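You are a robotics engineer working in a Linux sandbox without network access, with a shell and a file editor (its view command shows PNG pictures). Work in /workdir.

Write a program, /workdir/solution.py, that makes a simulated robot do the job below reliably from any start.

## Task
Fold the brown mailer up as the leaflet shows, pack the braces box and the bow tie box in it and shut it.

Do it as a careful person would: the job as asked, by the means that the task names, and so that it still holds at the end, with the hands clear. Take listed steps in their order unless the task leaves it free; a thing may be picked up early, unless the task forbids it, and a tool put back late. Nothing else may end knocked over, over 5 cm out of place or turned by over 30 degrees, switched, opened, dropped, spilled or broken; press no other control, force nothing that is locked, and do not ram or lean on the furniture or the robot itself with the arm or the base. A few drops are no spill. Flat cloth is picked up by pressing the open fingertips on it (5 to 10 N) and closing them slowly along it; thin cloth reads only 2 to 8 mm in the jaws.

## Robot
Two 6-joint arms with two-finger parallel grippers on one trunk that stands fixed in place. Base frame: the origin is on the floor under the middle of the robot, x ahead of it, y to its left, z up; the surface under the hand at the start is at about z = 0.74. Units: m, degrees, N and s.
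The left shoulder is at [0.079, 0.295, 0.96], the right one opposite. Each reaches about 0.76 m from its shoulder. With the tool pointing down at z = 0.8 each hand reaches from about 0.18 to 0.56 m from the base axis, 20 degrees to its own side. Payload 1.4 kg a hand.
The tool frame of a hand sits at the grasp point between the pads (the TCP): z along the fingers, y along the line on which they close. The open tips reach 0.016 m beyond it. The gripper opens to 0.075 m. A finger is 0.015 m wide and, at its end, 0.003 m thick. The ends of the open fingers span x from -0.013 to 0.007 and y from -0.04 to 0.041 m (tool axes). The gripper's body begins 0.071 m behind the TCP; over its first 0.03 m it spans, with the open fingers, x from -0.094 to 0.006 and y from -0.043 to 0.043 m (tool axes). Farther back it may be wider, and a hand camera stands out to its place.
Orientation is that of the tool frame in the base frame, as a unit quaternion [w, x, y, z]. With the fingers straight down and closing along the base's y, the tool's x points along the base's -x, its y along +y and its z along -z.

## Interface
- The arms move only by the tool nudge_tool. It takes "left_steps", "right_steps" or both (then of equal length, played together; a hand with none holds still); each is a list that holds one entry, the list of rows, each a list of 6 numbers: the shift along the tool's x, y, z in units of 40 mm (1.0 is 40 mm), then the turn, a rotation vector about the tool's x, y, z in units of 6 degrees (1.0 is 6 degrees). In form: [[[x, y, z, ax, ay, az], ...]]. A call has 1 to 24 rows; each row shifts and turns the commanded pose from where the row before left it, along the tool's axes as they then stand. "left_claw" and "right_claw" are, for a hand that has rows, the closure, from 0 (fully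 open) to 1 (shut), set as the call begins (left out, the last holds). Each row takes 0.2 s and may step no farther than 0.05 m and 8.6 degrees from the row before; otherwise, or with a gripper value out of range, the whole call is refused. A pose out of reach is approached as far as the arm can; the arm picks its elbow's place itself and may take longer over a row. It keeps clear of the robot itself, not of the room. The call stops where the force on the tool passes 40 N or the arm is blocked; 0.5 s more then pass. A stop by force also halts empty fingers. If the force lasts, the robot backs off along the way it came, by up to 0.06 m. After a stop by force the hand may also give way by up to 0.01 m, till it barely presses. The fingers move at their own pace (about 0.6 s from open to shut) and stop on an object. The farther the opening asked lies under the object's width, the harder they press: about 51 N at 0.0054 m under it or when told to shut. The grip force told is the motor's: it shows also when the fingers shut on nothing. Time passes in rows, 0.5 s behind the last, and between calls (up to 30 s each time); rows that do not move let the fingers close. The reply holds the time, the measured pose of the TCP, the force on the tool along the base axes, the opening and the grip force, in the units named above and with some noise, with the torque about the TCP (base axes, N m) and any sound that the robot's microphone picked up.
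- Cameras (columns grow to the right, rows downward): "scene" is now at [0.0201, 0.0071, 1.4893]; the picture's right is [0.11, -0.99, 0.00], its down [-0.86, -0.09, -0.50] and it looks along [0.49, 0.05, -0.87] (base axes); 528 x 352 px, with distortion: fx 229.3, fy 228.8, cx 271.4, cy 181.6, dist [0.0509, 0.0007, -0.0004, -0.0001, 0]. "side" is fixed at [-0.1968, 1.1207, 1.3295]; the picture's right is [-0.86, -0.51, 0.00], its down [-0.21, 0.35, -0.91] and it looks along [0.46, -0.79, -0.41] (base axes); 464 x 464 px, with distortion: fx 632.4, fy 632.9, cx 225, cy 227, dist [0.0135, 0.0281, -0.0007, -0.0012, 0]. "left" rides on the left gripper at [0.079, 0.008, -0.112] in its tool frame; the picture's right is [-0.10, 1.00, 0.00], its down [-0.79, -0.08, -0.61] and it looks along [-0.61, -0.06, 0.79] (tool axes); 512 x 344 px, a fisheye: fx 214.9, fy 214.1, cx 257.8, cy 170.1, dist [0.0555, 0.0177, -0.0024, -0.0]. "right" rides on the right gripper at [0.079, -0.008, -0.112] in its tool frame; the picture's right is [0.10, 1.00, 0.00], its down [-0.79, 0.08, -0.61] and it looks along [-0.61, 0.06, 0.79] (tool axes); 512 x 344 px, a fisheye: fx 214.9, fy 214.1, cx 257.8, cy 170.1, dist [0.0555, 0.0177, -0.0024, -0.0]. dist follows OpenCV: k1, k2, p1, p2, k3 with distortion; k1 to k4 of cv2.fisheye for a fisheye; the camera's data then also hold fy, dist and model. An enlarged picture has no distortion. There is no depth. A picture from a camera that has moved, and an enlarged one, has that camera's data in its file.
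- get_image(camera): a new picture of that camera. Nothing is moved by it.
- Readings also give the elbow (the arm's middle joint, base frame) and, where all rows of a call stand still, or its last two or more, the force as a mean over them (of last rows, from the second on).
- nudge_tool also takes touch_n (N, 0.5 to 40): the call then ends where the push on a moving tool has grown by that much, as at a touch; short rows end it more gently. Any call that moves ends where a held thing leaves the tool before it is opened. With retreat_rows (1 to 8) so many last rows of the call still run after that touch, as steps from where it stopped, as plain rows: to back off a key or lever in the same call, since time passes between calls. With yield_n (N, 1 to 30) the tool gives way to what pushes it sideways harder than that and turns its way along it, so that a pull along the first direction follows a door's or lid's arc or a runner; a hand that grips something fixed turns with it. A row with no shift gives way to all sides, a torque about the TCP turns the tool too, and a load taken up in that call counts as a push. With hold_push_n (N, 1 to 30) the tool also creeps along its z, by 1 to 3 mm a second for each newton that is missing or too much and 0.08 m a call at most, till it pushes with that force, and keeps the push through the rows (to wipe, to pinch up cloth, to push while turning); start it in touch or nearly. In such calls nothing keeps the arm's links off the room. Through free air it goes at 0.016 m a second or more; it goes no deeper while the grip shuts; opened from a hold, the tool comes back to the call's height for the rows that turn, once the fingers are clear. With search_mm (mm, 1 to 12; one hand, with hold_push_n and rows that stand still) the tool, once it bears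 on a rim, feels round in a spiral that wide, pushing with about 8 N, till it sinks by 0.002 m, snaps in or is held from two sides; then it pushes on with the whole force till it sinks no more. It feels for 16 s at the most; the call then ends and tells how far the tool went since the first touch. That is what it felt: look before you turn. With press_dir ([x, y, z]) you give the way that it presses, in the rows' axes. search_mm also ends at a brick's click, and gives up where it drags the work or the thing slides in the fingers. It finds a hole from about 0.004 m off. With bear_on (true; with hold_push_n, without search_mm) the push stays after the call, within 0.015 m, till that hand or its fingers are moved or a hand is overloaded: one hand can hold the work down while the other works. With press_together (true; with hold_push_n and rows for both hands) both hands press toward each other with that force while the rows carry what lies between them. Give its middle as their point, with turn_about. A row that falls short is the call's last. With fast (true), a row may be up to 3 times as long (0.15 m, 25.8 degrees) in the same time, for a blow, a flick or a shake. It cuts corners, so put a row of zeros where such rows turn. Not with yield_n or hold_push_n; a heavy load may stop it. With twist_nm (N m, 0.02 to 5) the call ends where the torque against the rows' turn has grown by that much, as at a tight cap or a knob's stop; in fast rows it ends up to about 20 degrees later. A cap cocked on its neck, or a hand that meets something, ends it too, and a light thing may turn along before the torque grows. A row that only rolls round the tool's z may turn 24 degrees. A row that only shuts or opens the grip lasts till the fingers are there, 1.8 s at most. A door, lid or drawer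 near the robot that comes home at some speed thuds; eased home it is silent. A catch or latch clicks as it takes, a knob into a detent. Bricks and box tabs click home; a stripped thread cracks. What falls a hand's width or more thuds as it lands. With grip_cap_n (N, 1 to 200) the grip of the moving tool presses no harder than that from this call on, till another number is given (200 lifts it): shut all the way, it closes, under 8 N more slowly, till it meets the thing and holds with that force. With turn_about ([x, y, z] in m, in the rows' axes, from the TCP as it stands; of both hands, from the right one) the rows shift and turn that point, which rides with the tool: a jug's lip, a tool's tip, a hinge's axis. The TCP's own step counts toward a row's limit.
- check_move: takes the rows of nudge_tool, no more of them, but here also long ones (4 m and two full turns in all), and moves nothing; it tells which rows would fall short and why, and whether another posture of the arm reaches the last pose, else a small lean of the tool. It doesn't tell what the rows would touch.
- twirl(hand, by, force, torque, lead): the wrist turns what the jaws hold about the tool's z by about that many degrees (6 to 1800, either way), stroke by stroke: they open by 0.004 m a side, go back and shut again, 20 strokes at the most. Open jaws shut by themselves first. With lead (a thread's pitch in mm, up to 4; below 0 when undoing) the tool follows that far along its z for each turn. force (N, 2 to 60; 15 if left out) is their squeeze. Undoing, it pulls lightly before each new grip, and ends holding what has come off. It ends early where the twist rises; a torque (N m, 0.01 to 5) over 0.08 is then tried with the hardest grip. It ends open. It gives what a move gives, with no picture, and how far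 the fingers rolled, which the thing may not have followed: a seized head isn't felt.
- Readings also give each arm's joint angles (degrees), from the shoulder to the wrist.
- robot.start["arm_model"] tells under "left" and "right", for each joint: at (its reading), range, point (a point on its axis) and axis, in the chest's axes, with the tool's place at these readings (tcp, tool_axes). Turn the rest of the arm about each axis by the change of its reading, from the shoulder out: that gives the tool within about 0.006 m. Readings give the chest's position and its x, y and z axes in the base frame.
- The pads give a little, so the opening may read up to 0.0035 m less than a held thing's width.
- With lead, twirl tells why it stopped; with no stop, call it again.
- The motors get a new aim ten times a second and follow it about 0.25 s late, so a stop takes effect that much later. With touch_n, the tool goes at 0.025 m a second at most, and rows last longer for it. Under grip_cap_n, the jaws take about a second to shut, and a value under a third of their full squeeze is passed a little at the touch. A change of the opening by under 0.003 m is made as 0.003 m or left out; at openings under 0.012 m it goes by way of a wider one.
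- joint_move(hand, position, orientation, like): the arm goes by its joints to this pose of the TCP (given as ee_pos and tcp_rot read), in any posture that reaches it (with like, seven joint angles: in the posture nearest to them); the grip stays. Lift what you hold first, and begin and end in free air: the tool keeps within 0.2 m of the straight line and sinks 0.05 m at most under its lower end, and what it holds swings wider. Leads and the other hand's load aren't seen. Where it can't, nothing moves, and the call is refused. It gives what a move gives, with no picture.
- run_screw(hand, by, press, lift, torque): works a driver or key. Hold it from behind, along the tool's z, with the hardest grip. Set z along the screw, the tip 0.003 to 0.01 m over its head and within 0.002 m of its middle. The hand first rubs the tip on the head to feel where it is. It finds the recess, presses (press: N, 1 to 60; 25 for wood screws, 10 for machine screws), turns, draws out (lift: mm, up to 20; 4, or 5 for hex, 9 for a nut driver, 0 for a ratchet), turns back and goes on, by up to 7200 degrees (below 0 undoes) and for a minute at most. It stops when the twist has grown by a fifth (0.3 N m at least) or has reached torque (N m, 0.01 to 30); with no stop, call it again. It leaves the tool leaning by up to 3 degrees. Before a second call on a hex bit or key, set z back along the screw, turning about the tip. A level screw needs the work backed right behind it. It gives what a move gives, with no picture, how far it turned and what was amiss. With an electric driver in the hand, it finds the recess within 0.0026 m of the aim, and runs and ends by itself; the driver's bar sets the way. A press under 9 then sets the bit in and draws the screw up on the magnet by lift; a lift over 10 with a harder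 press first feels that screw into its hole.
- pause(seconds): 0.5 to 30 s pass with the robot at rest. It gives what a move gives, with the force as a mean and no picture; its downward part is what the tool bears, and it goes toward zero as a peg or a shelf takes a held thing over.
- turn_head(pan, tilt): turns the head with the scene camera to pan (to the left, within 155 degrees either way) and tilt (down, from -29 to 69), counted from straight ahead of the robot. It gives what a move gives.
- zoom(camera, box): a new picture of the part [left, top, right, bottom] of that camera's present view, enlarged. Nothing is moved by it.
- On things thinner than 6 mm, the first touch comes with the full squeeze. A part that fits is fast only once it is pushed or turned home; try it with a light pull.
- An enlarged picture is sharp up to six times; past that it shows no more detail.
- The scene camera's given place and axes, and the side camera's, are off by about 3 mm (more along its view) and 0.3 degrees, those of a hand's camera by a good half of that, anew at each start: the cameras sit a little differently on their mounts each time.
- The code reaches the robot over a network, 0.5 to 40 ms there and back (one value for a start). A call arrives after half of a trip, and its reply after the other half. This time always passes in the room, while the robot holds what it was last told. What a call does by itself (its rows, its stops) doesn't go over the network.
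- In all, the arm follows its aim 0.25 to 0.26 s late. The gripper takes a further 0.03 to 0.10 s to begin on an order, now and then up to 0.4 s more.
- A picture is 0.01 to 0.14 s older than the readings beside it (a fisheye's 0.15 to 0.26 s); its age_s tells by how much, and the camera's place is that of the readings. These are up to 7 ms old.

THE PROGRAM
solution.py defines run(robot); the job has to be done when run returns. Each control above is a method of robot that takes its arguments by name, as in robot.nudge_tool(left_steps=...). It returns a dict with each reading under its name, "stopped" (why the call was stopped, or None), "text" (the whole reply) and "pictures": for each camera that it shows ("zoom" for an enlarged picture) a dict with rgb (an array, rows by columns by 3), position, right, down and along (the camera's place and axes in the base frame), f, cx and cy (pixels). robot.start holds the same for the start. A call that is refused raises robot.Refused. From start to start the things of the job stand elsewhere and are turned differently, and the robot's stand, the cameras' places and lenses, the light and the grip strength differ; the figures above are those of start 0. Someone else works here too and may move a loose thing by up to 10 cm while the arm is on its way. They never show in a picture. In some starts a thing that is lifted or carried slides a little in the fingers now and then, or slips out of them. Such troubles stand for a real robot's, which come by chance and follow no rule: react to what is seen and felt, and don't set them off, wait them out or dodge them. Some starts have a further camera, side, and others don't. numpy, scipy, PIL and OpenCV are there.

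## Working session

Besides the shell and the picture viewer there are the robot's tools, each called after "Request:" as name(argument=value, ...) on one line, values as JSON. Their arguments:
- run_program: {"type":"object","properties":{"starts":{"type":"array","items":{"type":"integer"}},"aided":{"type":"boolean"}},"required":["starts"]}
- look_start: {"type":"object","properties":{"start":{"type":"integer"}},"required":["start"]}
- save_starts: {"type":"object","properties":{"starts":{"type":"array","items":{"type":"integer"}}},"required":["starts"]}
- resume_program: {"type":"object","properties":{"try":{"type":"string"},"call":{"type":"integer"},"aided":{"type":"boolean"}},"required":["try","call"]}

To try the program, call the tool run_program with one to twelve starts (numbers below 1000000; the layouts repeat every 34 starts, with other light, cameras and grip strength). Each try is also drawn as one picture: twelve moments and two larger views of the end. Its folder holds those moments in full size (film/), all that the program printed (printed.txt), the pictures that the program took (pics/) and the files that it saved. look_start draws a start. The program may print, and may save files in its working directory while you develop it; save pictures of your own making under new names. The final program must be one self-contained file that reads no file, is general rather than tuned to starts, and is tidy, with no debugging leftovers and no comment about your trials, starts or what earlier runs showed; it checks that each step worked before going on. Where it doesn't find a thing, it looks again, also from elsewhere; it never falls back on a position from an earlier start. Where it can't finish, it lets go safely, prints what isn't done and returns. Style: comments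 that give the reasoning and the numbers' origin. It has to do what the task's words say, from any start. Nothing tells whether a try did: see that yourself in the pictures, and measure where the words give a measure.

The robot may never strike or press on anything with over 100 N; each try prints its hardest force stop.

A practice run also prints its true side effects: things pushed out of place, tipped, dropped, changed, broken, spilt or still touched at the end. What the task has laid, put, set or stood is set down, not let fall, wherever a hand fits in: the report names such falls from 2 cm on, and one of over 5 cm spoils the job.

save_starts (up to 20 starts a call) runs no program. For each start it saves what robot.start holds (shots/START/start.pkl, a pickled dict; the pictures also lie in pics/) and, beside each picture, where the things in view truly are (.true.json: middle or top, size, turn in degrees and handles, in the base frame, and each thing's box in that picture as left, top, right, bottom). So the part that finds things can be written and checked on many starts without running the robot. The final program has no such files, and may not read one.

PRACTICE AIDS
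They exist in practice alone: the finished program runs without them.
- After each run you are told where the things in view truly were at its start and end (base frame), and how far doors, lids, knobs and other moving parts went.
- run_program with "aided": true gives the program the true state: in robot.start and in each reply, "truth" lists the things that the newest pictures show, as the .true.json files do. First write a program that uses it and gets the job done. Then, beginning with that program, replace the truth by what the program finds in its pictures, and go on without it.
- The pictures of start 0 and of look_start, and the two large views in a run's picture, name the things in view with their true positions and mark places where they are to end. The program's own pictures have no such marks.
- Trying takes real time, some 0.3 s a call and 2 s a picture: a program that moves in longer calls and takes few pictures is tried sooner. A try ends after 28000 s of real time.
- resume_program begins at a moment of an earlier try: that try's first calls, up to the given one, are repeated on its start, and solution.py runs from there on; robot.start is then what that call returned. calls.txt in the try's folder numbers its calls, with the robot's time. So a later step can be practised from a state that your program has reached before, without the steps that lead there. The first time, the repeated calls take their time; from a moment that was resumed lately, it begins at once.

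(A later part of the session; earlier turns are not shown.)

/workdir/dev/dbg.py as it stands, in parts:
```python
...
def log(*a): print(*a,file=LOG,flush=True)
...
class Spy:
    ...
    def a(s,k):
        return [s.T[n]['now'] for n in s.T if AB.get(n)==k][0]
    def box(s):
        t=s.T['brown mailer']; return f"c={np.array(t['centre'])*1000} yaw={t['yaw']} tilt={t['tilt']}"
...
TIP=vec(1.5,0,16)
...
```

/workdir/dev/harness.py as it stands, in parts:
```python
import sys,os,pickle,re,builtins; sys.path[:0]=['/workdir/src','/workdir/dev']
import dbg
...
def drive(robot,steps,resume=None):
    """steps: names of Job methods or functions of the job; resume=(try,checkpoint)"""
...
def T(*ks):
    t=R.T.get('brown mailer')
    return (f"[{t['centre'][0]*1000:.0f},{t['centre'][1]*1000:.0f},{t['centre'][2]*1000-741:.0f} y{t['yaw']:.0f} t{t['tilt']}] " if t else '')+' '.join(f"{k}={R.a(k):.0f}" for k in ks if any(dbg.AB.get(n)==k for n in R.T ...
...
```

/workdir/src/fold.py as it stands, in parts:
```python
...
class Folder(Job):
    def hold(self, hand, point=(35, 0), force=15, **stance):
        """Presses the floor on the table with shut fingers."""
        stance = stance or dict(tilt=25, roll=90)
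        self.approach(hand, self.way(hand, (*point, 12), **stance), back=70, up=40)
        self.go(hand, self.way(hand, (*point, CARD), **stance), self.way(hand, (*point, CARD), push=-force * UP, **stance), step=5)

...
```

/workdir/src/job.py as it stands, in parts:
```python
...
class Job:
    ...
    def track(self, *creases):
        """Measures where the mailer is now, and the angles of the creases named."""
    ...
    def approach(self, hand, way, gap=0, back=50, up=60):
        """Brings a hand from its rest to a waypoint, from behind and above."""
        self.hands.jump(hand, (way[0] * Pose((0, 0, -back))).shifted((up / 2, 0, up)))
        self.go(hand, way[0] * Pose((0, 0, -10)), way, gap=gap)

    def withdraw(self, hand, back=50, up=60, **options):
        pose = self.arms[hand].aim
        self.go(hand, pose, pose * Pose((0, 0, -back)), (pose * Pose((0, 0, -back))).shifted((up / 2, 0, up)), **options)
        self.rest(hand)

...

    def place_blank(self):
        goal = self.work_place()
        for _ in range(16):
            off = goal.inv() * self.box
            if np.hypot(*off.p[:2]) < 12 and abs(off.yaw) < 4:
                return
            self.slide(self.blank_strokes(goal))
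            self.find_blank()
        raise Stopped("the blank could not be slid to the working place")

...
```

View /workdir/v/m.png

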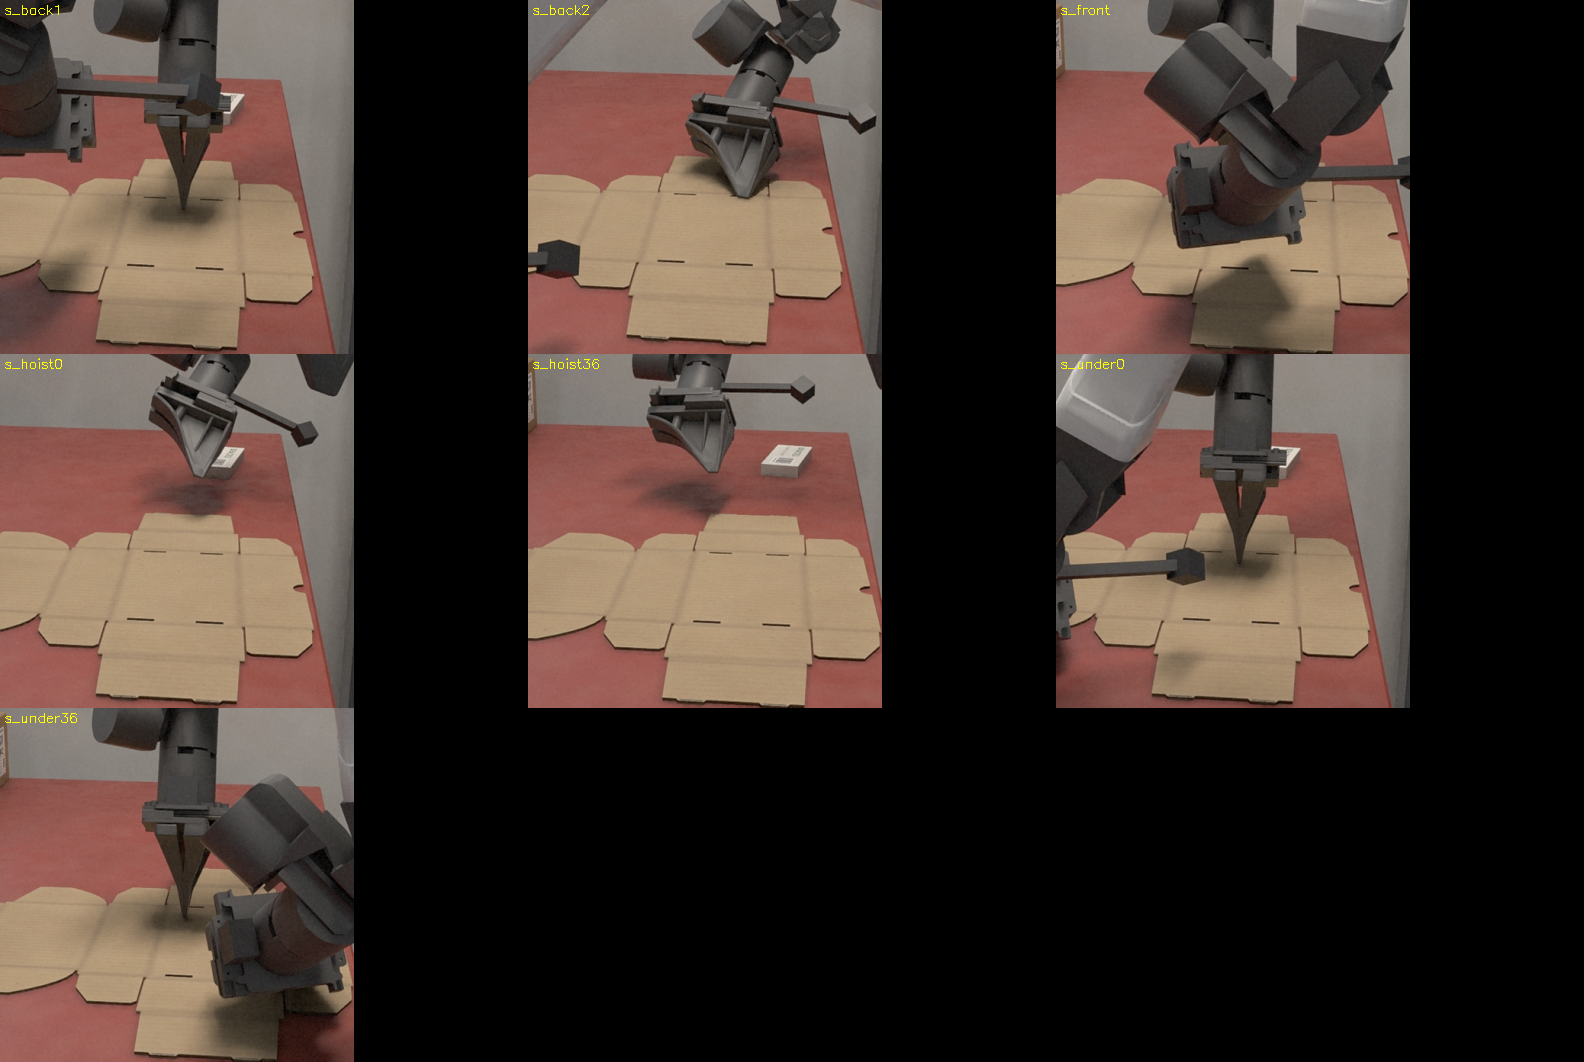

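```bash
cd /workdir; cat > solution.py <<'EOF'
import sys; sys.path.insert(0,'/workdir/dev')
from harness import *
def lifttest(j):
  for hand in ('right','left'):
    s=SIDE[hand]; c=hand[0]; ks=(c+'o',c+'t',c+'i'); hz=lambda:round(sum(R.a(k)*l for k,l in zip(ks,(124,63,56)))/57.3,1)
    j.hold(OTHER[hand],force=18)
    def edge(out,z,tilt=2,push=(0,0),gap=0): return j.way(hand,(217+out,0,z),tilt,lean=15*min(1,tilt/30),push=(-push[0],0,-push[1]),finger=gap/2+2)
    W=lambda:((j.box.inv()*(j.arms[hand].pose*(TIP-(0,s*2,0))))*(s,1,1)-(217,0,0))[::2]
    j.approach(hand,edge(6,20))
    for fi,fd,z0,t0,t1 in ((4,4,1.5,2,-4),(6,4,1.5,2,-4),(6,4,0,2,-4),(8,4,1,2,-4),(6,6,1,2,-4),(6,4,1,6,0),(6,4,1,-2,-8),(5,3,0,2,-4)):
        j.go(hand,edge(8,10,t0),edge(6,z0,t0),step=4); w0=W()
        j.go(hand,edge(0,z0,t0),edge(0,z0,t0,(fi,0)),step=3); w1=W()
        j.go(hand,edge(0,0,t0,(fi,fd)),edge(0,0,t0,(fi,fd)),step=3); w2=W()
        j.go(hand,edge(0,0,t0,(fi,0)),edge(-1,20,t1,(fi,0)),step=3); w3=W(); h1=hz()
        j.go(hand,edge(0,3,t0,(3,0)),edge(6,2),edge(10,10),step=3); h2=hz()
        log(c,fi,fd,z0,t0,w0,w1,w2,w3,'lift',h1,'left',h2,T())
        j.go(hand,edge(-15,15),edge(-15,3,0,(0,3)),edge(-15,15))
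    j.withdraw(hand); j.withdraw(OTHER[hand]); j.track()
def run(robot): drive(robot,[lifttest],('042_start33','place_blank'))
EOF
```

```text
(no output)
```

Request:
resume_program(try="042_start33", call=81, aided=true)

```text
start 33: the program ran to its end; ended at 292 s after 116 calls; force stops 0; side effects: none; picture: runs/043_start33/film.png
truly, at the start (base frame, m): brown mailer middle [0.35, -0.066, 0.741], turned -94.0 degrees; braces box middle [0.349, -0.449, 0.749], turned 81.0 degrees; brown mailer inside top [0.354, -0.066, 0.743], turned -94.0 degrees; bow tie box middle [0.418, 0.261, 0.749], turned -157.0 degrees; brown mailer right inner wall middle [0.336, -0.256, 0.741], turned to 0.0 degrees (shut 90.0, open 0.0); brown mailer left wall top middle [0.362, 0.092, 0.741], turned to 0.0 degrees (shut 90.0, open 0.0); brown mailer left outer wall middle [0.359, 0.058, 0.741], turned to -0.0 degrees (shut 90.0, open 0.0); brown mailer left front ear middle [0.273, 0.055, 0.741], turned to -0.0 degrees (shut 90.0, open 0.0); brown mailer right wall top middle [0.338, -0.223, 0.741], turned to 0.0 degrees (shut 90.0, open 0.0); brown mailer left inner wall middle [0.364, 0.125, 0.741], turned to 0.0 degrees (shut 90.0, open 0.0); brown mailer right outer wall middle [0.341, -0.189, 0.741], turned to -0.0 degrees (shut 90.0, open 0.0); brown mailer right back ear middle [0.427, -0.187, 0.741], turned to 0.0 degrees (shut 90.0, open 0.0); brown mailer left back ear middle [0.444, 0.042, 0.741], turned to 0.0 degrees (shut 90.0, open 0.0); brown mailer right front ear middle [0.256, -0.174, 0.741], turned to -0.0 degrees (shut 90.0, open 0.0); brown mailer front wall middle [0.263, -0.059, 0.741], turned to -0.0 degrees (shut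 90.0, open 0.0); brown mailer back wall middle [0.437, -0.072, 0.741], turned to -0.0 degrees (shut 90.0, open 0.0)
truly, at the end (base frame, m): brown mailer middle [0.375, -0.001, 0.741], turned -89.0 degrees; braces box middle [0.349, -0.449, 0.749], turned 81.0 degrees; brown mailer inside top [0.379, -0.001, 0.743], turned -89.0 degrees; bow tie box middle [0.419, 0.371, 0.749], turned -179.0 degrees; brown mailer right inner wall middle [0.379, -0.192, 0.742], turned to 0.1 degrees (shut 90.0, open 0.0); brown mailer left inner wall middle [0.372, 0.191, 0.742], turned to 0.1 degrees (shut 90.0, open 0.0); brown mailer right wall top middle [0.378, -0.158, 0.742], turned to -0.1 degrees (shut 90.0, open 0.0); brown mailer left wall top middle [0.373, 0.157, 0.742], turned to -0.1 degrees (shut 90.0, open 0.0); brown mailer right front ear middle [0.292, -0.117, 0.742], turned to 0.0 degrees (shut 90.0, open 0.0); brown mailer right outer wall middle [0.377, -0.125, 0.742], turned to 0.0 degrees (shut 90.0, open 0.0); brown mailer left outer wall middle [0.373, 0.123, 0.742], turned to 0.0 degrees (shut 90.0, open 0.0); brown mailer left front ear middle [0.288, 0.113, 0.742], turned to 0.0 degrees (shut 90.0, open 0.0)
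truly, parts that move: brown mailer right inner wall turns from 90 (shut) to 0 (open) degrees: 0 at the start, 0 to 0.9 on the way, 0.1 at the end; brown mailer left wall top turns from 90 (shut) to 0 (open) degrees: 0 at the start, -0.1 to 0 on the way, -0.1 at the end; brown mailer left outer wall turns from 90 (shut) to 0 (open) degrees: -0 at the start, -0 to -0 on the way, 0 at the end; brown mailer left front ear turns from 90 (shut) to 0 (open) degrees: -0 at the start, -0 to 0.1 on the way, 0 at the end; brown mailer right wall top turns from 90 (shut) to 0 (open) degrees: 0 at the start, -0.1 to 0.9 on the way, -0.1 at the end; brown mailer left inner wall turns from 90 (shut) to 0 (open) degrees: 0 at the start, 0 to 0.1 on the way, 0.1 at the end; brown mailer right outer wall turns from 90 (shut) to 0 (open) degrees: -0 at the start, -0 to -0 on the way, 0 at the end; brown mailer right back ear turns from 90 (shut) to 0 (open) degrees: 0 at the start, 0 to 0.1 on the way, 0 at the end
```

```bash
cd /workdir; dev/L
```

```text
r 4 4 1.5 2 [7.4 3.8] [-11.2   3.2] [-10.5   0.9] [-14.3  19.9] lift -0.0 left -0.0 [375,-1,0 y-89 t0] 
r 6 4 1.5 2 [7.  3.3] [-16.2   3. ] [-16.8   0.7] [-19.4  19.8] lift -0.0 left -0.0 [375,-1,0 y-89 t0] 
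r 6 4 0 2 [6.9 2.4] [2.3 0. ] [ 2.6 -0.1] [-18.5  20.7] lift 1.9 left 0.3 [375,-1,0 y-89 t0] 
r 8 4 1 2 [6.9 2.1] [-22.3   2.8] [-22.7   1.9] [-26.4  20.9] lift -0.1 left -0.1 [375,-1,0 y-89 t0] 
r 6 6 1 2 [7.1 2.9] [-16.5   2.3] [-16.6   1. ] [-19.3  20.4] lift -0.1 left -0.1 [375,-1,0 y-89 t0] 
r 6 4 1 6 [6.9 3.5] [-15.4   4.2] [-15.8   2.3] [-18.4  21.3] lift -0.1 left -0.1 [375,-1,0 y-89 t0] 
r 6 4 1 -2 [6.3 3. ] [-17.    2.7] [-17.3   0.7] [-19.1  19.7] lift -0.1 left -0.1 [375,-1,0 y-89 t0] 
r 5 3 0 2 [7.4 2.2] [-11.2   1.6] [-12.9   1.1] [-16.   20.7] lift -0.0 left -0.0 [375,-1,0 y-89 t0] 
  track [382.3  -4.1 -89.6] [375,-1,0 y-89 t0] 
l 4 4 1.5 2 [6.8 2.6] [-9.4  2.2] [-9.6  0.6] [-13.8  19.5] lift -0.0 left -0.1 [375,-1,0 y-89 t0] 
l 6 4 1.5 2 [7.  2.1] [-16.8   3.3] [-17.3   0.9] [-19.9  19.9] lift -0.0 left -0.1 [375,-1,0 y-89 t0] 
l 6 4 0 2 [6.6 0.8] [-15.8   1.7] [-16.9   0.8] [-19.6  19.8] lift -0.0 left -0.1 [375,-1,0 y-89 t0] 
l 8 4 1 2 [6.7 1.7] [-23.8   2.6] [-24.1   1.2] [-26.8  19.7] lift -0.0 left -0.0 [375,-1,0 y-89 t0] 
l 6 6 1 2 [6.1 2. ] [-17.8   2. ] [-18.4   0.8] [-21.1  20.6] lift -0.0 left -0.0 [375,-1,0 y-89 t0] 
l 6 4 1 6 [5.7 2.6] [-16.7   3.4] [-17.3   1.1] [-21.4  21. ] lift -0.0 left -0.0 [375,-1,0 y-89 t0] 
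l 6 4 1 -2 [5.  1.3] [-15.7   1.7] [-14.9   0.6] [-21.1  17.3] lift -0.0 left -0.0 [375,-1,0 y-89 t0] 
l 5 3 0 2 [5.6 1. ] [-8.6  1.5] [-11.3   1.3] [-18.8  19.7] lift -0.0 left -0.0 [375,-1,0 y-89 t0] 
  track [382.5  -4.  -89.6] [375,-1,0 y-89 t0] 
== lifttest call 197 t 292
```

```bash
cd /workdir; ls; ls src dev runs | head -120; wc -l src/*.py dev/*.py; cat solution.py
```

```text
dev
geo.py
pics
runs
shots
solution.py
src
start0
v
dev:
L
__pycache__
base.py
body.py
c1.py
c2.py
c3.py
c4.py
c5.py
cal18.pkl
cal33.pkl
cal6.pkl
dbg.py
dry.py
drypatch.py
harness.py
k1.py
mont.py
pnp.pkl
t1.py
t2.py
t3.py
top.py
vis.py

runs:
003_start2
004_start2
005_start2
006_start2
007_start2
008_start2
009_start2
010_start2
011_start2
012_start2
013_start2
014_start6
015_start2
015_start20
015_start33
016_start18
017_start18
018_start18
019_start18
020_start18
021_start18
022_start18
023_start18
024_start18
025_start18
026_start18
027_start18
028_start18
029_start18
030_start18
031_start6
032_start6
033_start6
034_start6
035_start6
036_start6
037_start33
038_start33
039_start33
040_start33
041_start33
042_start33
043_start33

src:
__pycache__
arm.py
fold.py
geom.py
job.py
mailer.py
see.py
  172 src/arm.py
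  109 src/fold.py
   84 src/geom.py
  301 src/job.py
   72 src/mailer.py
  210 src/see.py
  159 dev/base.py
   45 dev/body.py
   27 dev/c1.py
   36 dev/c2.py
   12 dev/c3.py
   35 dev/c4.py
   22 dev/c5.py
   76 dev/dbg.py
   41 dev/dry.py
    8 dev/drypatch.py
   30 dev/harness.py
   18 dev/k1.py
   14 dev/mont.py
   28 dev/t1.py
   10 dev/t2.py
    9 dev/t3.py
   13 dev/top.py
   66 dev/vis.py
 1597 total
import sys; sys.path.insert(0,'/workdir/dev')
from harness import *
def lifttest(j):
  for hand in ('right','left'):
    s=SIDE[hand]; c=hand[0]; ks=(c+'o',c+'t',c+'i'); hz=lambda:round(sum(R.a(k)*l for k,l in zip(ks,(124,63,56)))/57.3,1)
    j.hold(OTHER[hand],force=18)
    def edge(out,z,tilt=2,push=(0,0),gap=0): return j.way(hand,(217+out,0,z),tilt,lean=15*min(1,tilt/30),push=(-push[0],0,-push[1]),finger=gap/2+2)
    W=lambda:((j.box.inv()*(j.arms[hand].pose*(TIP-(0,s*2,0))))*(s,1,1)-(217,0,0))[::2]
    j.approach(hand,edge(6,20))
    for fi,fd,z0,t0,t1 in ((4,4,1.5,2,-4),(6,4,1.5,2,-4),(6,4,0,2,-4),(8,4,1,2,-4),(6,6,1,2,-4),(6,4,1,6,0),(6,4,1,-2,-8),(5,3,0,2,-4)):
        j.go(hand,edge(8,10,t0),edge(6,z0,t0),step=4); w0=W()
        j.go(hand,edge(0,z0,t0),edge(0,z0,t0,(fi,0)),step=3); w1=W()
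        j.go(hand,edge(0,0,t0,(fi,fd)),edge(0,0,t0,(fi,fd)),step=3); w2=W()
        j.go(hand,edge(0,0,t0,(fi,0)),edge(-1,20,t1,(fi,0)),step=3); w3=W(); h1=hz()
        j.go(hand,edge(0,3,t0,(3,0)),edge(6,2),edge(10,10),step=3); h2=hz()
        log(c,fi,fd,z0,t0,w0,w1,w2,w3,'lift',h1,'left',h2,T())
        j.go(hand,edge(-15,15),edge(-15,3,0,(0,3)),edge(-15,15))
    j.withdraw(hand); j.withdraw(OTHER[hand]); j.track()
def run(robot): drive(robot,[lifttest],('042_start33','place_blank'))
```

```bash
cd /workdir; cat src/geom.py src/mailer.py src/arm.py
```

```text
import numpy as np
import cv2
from scipy.ndimage import map_coordinates
from scipy.optimize import least_squares, minimize
from scipy.spatial.transform import Rotation

# Lengths are in mm and angles in degrees, except in the robot's own calls.
TABLE = 740.0
HANDS = ("left", "right")
UP = np.array([0.0, 0.0, 1.0])


def vec(*v):
    return np.array(v, float)


def unit(v):
    v = np.asarray(v, float)
    return v / np.linalg.norm(v)


def cos(a):
    return np.cos(np.radians(a))


def sin(a):
    return np.sin(np.radians(a))


def rot(v):
    """Rotation matrix of a rotation vector in degrees."""
    return cv2.Rodrigues(np.radians(np.asarray(v, float)))[0]


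def rotvec(R):
    return np.degrees(cv2.Rodrigues(np.ascontiguousarray(R))[0].ravel())


def square_up(M):
    U, _, V = np.linalg.svd(M)
    return U @ V


def axes(z, x):
    """The frame with this z whose x is nearest to the x given."""
    z = unit(z)
    x = unit(np.asarray(x, float) - z * np.dot(x, z))
    return np.c_[x, np.cross(z, x), z]


def wrap(a):
    return (a + 180) % 360 - 180


class Pose:
    def __init__(self, p=(0, 0, 0), R=np.eye(3)):
        self.p, self.R = np.array(p, float), np.array(R, float)

    def __mul__(self, other):
        if isinstance(other, Pose):
            return Pose(self.p + self.R @ other.p, self.R @ other.R)
        return self.p + np.asarray(other, float) @ self.R.T

    def inv(self):
        return Pose(-self.R.T @ self.p, self.R.T)

    def shifted(self, d):
        return Pose(self.p + d, self.R)

    def towards(self, other, t):
        return Pose(self.p + t * (other.p - self.p), self.R @ rot(t * rotvec(self.R.T @ other.R)))

    @property
    def yaw(self):
        return np.degrees(np.arctan2(self.R[1, 0], self.R[0, 0]))


def on_table(x, y, yaw):
    return Pose((x, y, TABLE), rot((0, 0, yaw)))


def turn_about(point, v):
    R = rot(v)
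    return Pose(point - R @ np.asarray(point, float), R)
from geom import *
# ---
# The mailer as measured in pictures of the flat blank. Its frame: the origin lies under the middle of
# the floor, y runs toward the lid, x to the right. For each panel: the panel it hangs on, the way it
# runs from its crease, the crease's distance from the origin, and the outline. Only the right half is
# listed: a panel that spans the middle gives half its outline, the others have a mirrored twin.
CARD = 3.0
LAYOUT = {
    "floor": (None, None, 0, [(93.3, -56.5), (93.3, 56.5)]),
    "front": ("floor", (0, -1), 56.5, [(89.8, -116.8), (89.8, -56.5)]),
    "back": ("floor", (0, 1), 56.5, [(89.8, 56.5), (89.8, 117.5)]),
    "lid": ("back", (0, 1), 117.5, [(82, 117.5), (82, 227.2)]),
    "tuck": ("lid", (0, 1), 227.2, [(77, 227.2), (77, 258), (74, 269), (66, 277), (55, 280)]),
    "front ear": ("front", (1, 0), 89.8, [(89.8, -114.8), (116, -113), (141, -98.5), (141, -62.5), (137.5, -58.8), (89.8, -58.8)]),
    "back ear": ("back", (1, 0), 89.8, [(89.8, 58.8), (137.5, 58.8), (141, 62.5), (141, 98.5), (116, 113), (89.8, 114.8)]),
    "wing": ("lid", (1, 0), 82, [(82, 119.5), (95, 122), (110, 132), (122, 146), (133, 165), (133, 201), (82, 219)]),
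    "outer wall": ("floor", (1, 0), 93.3, [(93.3, -57.7), (154.3, -57.7), (154.3, 57.7), (93.3, 57.7)]),
    "wall top": ("outer wall", (1, 0), 154.3, [(154.3, -54), (161.1, -54), (161.1, 54), (154.3, 54)]),
    "inner wall": ("wall top", (1, 0), 161.1, [(161.1, -54), (218, -50.5), (218, 50.5), (161.1, 54)]),
}


def build_panels():
    """name -> (parent, a point on the crease, the crease's axis, the outline anticlockwise)."""
    panels = {}
    for name, (parent, way, distance, outline) in LAYOUT.items():
        way, right = vec(*way or (0, 1), 0), np.array(outline, float)
        left = right[::-1] * (-1, 1)
        if way[0] == 0:
            halves = [(name, parent, way, np.vstack([right, left]))]
        else:
            halves = [(f"{hand} {name}", parent if parent in panels else f"{hand} {parent}", w, o)
                      for hand, w, o in (("right", way, right), ("left", -way, left))]
        for key, above, w, o in halves:
            panels[key] = (above, w * distance + UP * CARD / 2, np.cross(w, UP), o)
    return panels


PANELS = build_panels()


def panel_poses(folds):
    """Each panel's displacement from its flat place, for these crease angles (0 where left out)."""
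    poses = {None: Pose()}
    for name, (parent, point, axis, _) in PANELS.items():
        poses[name] = poses[parent] * turn_about(point, axis * folds[name]) if folds.get(name) else poses[parent]
    return poses


def slab(outline, thickness):
    """Points round the lower and upper rim of a convex plate, close enough to follow a fisheye's bending."""
    outline = np.asarray(outline, float)
    rim = np.vstack([np.linspace(a, b, int(np.linalg.norm(b - a) / 40) + 1, endpoint=False)
                     for a, b in zip(outline, np.roll(outline, -1, 0))])
    return np.vstack([np.c_[rim, np.full(len(rim), z)] for z in (0, thickness)])


PLATES = {name: slab(panel[3], CARD) for name, panel in PANELS.items()}


def mailer_shape(folds):
    poses = panel_poses(folds)
    return [poses[name] * plate for name, plate in PLATES.items()]


# The two things to pack: length, width and height.
GOODS = {"braces box": (120, 52, 18), "bow tie box": (110, 55, 18)}


def goods_shape(name):
    length, width, height = GOODS[name]
    return [slab(np.array([(1, 1), (-1, 1), (-1, -1), (1, -1)]) * (length / 2, width / 2), height)]
from geom import *
# ---
TIP = vec(1.5, 0, 16)  # the middle of the finger ends, in the tool's frame
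JOINTS = [0, 1, 3, 4, 5, 6]  # the third of the seven entries is a dummy
STIFFNESS = vec(300, 350, 300, 14, 14, 9)  # N m per rad, from force readings against lag
# Error model of an arm, as (mean, spread): joint zeros, camera mount (shift, turn),
# shoulder mount (shift, turn) and the give of four joints per N m of their own weight.
ERROR_MEAN = np.r_[np.zeros(6), 0, 0, 1, 0, -0.1, 0, 0, 0, -2.5, 0, -1.05, 0, 0.03, 0.12, 0.53, 0.85]
ERROR_SPREAD = np.r_[1, 1, 1, 2.5, 2.5, 2.5, 2, 2, 2, .15, .15, .15, 6, 4, 2, .2, .3, .2, .03, .06, .12, .2]


class Arm:
    def __init__(self, name, start):
        model, chest = start["arm_model"][name], 1000 * vec(*start["chest position"])
        self.name, self.side = name, 1 if name == "left" else -1
        self.zero = np.array(model["at"])[JOINTS]
        self.low, self.high = np.array(model["range"])[JOINTS].T
        self.points = 1000 * np.array(model["point"])[JOINTS] + chest
        self.axes = np.array([unit(model["axis"][j]) for j in JOINTS])
        self.tool = Pose(1000 * np.array(model["tcp"]) + chest, square_up(np.array(model["tool_axes"]).T))
        self.error = ERROR_MEAN.copy()

    def chain(self, q):
        R, t, A, P = np.eye(3), np.zeros(3), np.zeros((6, 3)), np.zeros((6, 3))
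        for j, turn in enumerate(self.axes * (q - self.zero)[:, None]):
            A[j], P[j] = R @ self.axes[j], R @ self.points[j] + t
            R = R @ rot(turn)
            t = P[j] - R @ self.points[j]
        return Pose(t, R) * self.tool, A, P

    def solve(self, pose, q, rounds=40):
        """Joint angles for a pose, and by how much it is missed (mm; 1 degree counts as 2.6)."""
        for _ in range(rounds):
            now, A, P = self.chain(q)
            e = np.r_[pose.p - now.p, 150 * np.radians(rotvec(pose.R @ now.R.T))]
            if e @ e < 1e-3:
                break
            J = np.vstack([np.cross(A, now.p - P).T, 150 * A.T])
            dq = np.degrees(np.linalg.solve(J.T @ J + 10 * np.eye(6), J.T @ e))
            q = np.clip(q + dq * min(1, 25 / np.abs(dq).max()), self.low - 10, self.high + 10)
        return q, np.linalg.norm(e)

    def weight_torque(self, q):
        tool, A, P = self.chain(q)
        centres = np.vstack([(P[1:5] + P[2:6]) / 2, tool * (-35, 0, -100)])
        masses = vec(1.4, 1.0, 0.45, 0.4, 0.75)
        return vec(*[A[j] @ np.cross(masses[j - 1:] @ (centres[j - 1:] - P[j]), -9.81e-3 * UP) for j in range(1, 5)])

    def bend(self, torque, error):
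        return error[:6] + np.r_[0, error[18:] * torque, 0]

    def mount(self, error):
        return turn_about(self.points[0], error[15:18]).shifted(error[12:15])

    def true_pose(self, q, error=None, torque=None):
        error = self.error if error is None else error
        torque = self.weight_torque(q) if torque is None else torque
        return self.mount(error) * self.chain(q + self.bend(torque, error))[0]

    def joints_for(self, pose, q):
        """The readings at which the tool truly is at this pose, and the miss."""
        q, miss = self.solve(self.mount(self.error).inv() * pose, q)
        return q - self.bend(self.weight_torque(q), self.error), miss

    def margin(self, q):
        return min((q - self.low).min(), (self.high - q).min())

    def first_guess(self, pose):
        d = pose.p - self.points[0]
        return vec(np.degrees(np.arctan2(d[1], d[0])) * self.axes[0, 2], 35, 85, 60, 90, 0)

    def ease(self, pose):
        """How far, in degrees or mm, the arm stays from its limits and from the robot's shoulder plate."""
        q, miss = self.joints_for(pose, self.first_guess(pose))
        # The camera and the wrist, with their radii; the plate ends at x = 160 and lies between z = 834 and 900.
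        x, _, z = (pose * [(84, 0, -118), (-44, 0, -165), (-44, 0, -240)]).T
        plate = np.hypot(np.maximum(x - 160, 0), np.maximum(abs(z - 867) - 33, 0)) - (25, 50, 50)
        # Below 32 degrees of bend the elbow is too near straight to follow a path.
        return min(self.margin(q), q[2] - 32, plate.min()) - 100 * (miss > 1)

    def give(self, q, force):
        """Joint lead with which the finger ends push with this force."""
        tool, A, P = self.chain(q)
        return np.degrees(np.cross(A, tool * TIP - P) @ force / 1000 / STIFFNESS)

    def read(self, reply):
        w, x, y, z = reply[self.name + "_tcp_rot"]
        reading = Pose(1000 * vec(*reply[self.name + "_ee_pos"]), Rotation.from_quat([x, y, z, w]).as_matrix())
        self.reading = reading
        self.q = self.solve(reading, np.array(reply[self.name + "_joint angles"])[JOINTS])[0]
        self.force = vec(*reply[self.name + "_ft_force"])
        self.gap = 1000 * reply[self.name + "_finger_gap"]

    @property
    def pose(self):
        return self.true_pose(self.q)


class Stopped(Exception):
    pass


class Hands:
    """Moves the arms along paths given in true poses."""

    def __init__(self, robot):
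        self.robot = robot
        self.arms = {h: Arm(h, robot.start) for h in HANDS}
        for arm in self.arms.values():
            arm.read(robot.start)
            self.forget_aim(arm)

    def forget_aim(self, arm):
        arm.command, arm.aim, arm.aim_q, arm.push = arm.reading, arm.pose, arm.q, np.zeros(3)

    def call(self, name, **arguments):
        reply = getattr(self.robot, name)(**arguments)
        if "left_ee_pos" in reply:
            for arm in self.arms.values():
                arm.read(reply)
        return reply

    def jump(self, hand, pose):
        arm = self.arms[hand]
        q, _ = arm.joints_for(pose, arm.first_guess(pose))
        command = arm.chain(q)[0]
        x, y, z, w = Rotation.from_matrix(command.R).as_quat()
        reply = self.call("joint_move", hand=hand, position=(command.p / 1000).tolist(), orientation=[w, x, y, z],
                          like=np.insert(q, 2, 0).tolist())
        arm.command, arm.aim, arm.aim_q, arm.push = command, pose, q, np.zeros(3)
        return reply

    def move(self, paths, step=25, turn=7, gaps={}, **options):
        """paths: for each hand a list of poses or of (pose, force); the hands pass their n-th entries together."""
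        paths = {h: [w if isinstance(w, tuple) else (w, np.zeros(3)) for w in (p if isinstance(p, list) else [p])]
                 for h, p in paths.items()}
        rows = {h: [] for h in paths}
        last = {h: (self.arms[h].aim, self.arms[h].push) for h in paths}
        q = {h: self.arms[h].aim_q for h in paths}
        for i in range(max(map(len, paths.values()))):
            goal = {h: p[min(i, len(p) - 1)] for h, p in paths.items()}
            n = max(max(np.linalg.norm(goal[h][0].p - last[h][0].p) / step,
                        np.linalg.norm(rotvec(last[h][0].R.T @ goal[h][0].R)) / turn,
                        np.linalg.norm(goal[h][1] - last[h][1]) / 3, 1) for h in paths)
            n = int(np.ceil(n - 1e-6))
            for h in paths:
                arm, shift = self.arms[h], Pose(TIP)
                for t in np.arange(1, n + 1) / n:
                    pose = (last[h][0] * shift).towards(goal[h][0] * shift, t) * shift.inv()
                    push = (1 - t) * last[h][1] + t * np.asarray(goal[h][1], float)
                    q[h], miss = arm.joints_for(pose, q[h])
                    if miss > 1 or arm.margin(q[h]) < -1:
                        raise Stopped(f"the {h} hand cannot reach there {q[h].round()} {miss:.1f}")
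                    rows[h].append((arm.chain(q[h] + arm.give(q[h], push))[0], pose, q[h], push))
            last = goal
        for first in range(0, len(rows[h]), 24):
            arguments = dict(options)
            for h in paths:
                arm, steps = self.arms[h], []
                for command, arm.aim, arm.aim_q, arm.push in rows[h][first:first + 24]:
                    d = arm.command.inv() * command
                    steps.append(np.r_[d.p / 40, rotvec(d.R) / 6].tolist())
                    arm.command = command
                arguments[h + "_steps"] = [steps]
                if h in gaps:
                    arguments[h + "_claw"] = float(np.clip(1 - gaps[h] / 75, 0, 1))
            reply = self.call("nudge_tool", **arguments)
            if reply["stopped"]:
                for h in paths:
                    self.forget_aim(self.arms[h])
                break
        return reply
```

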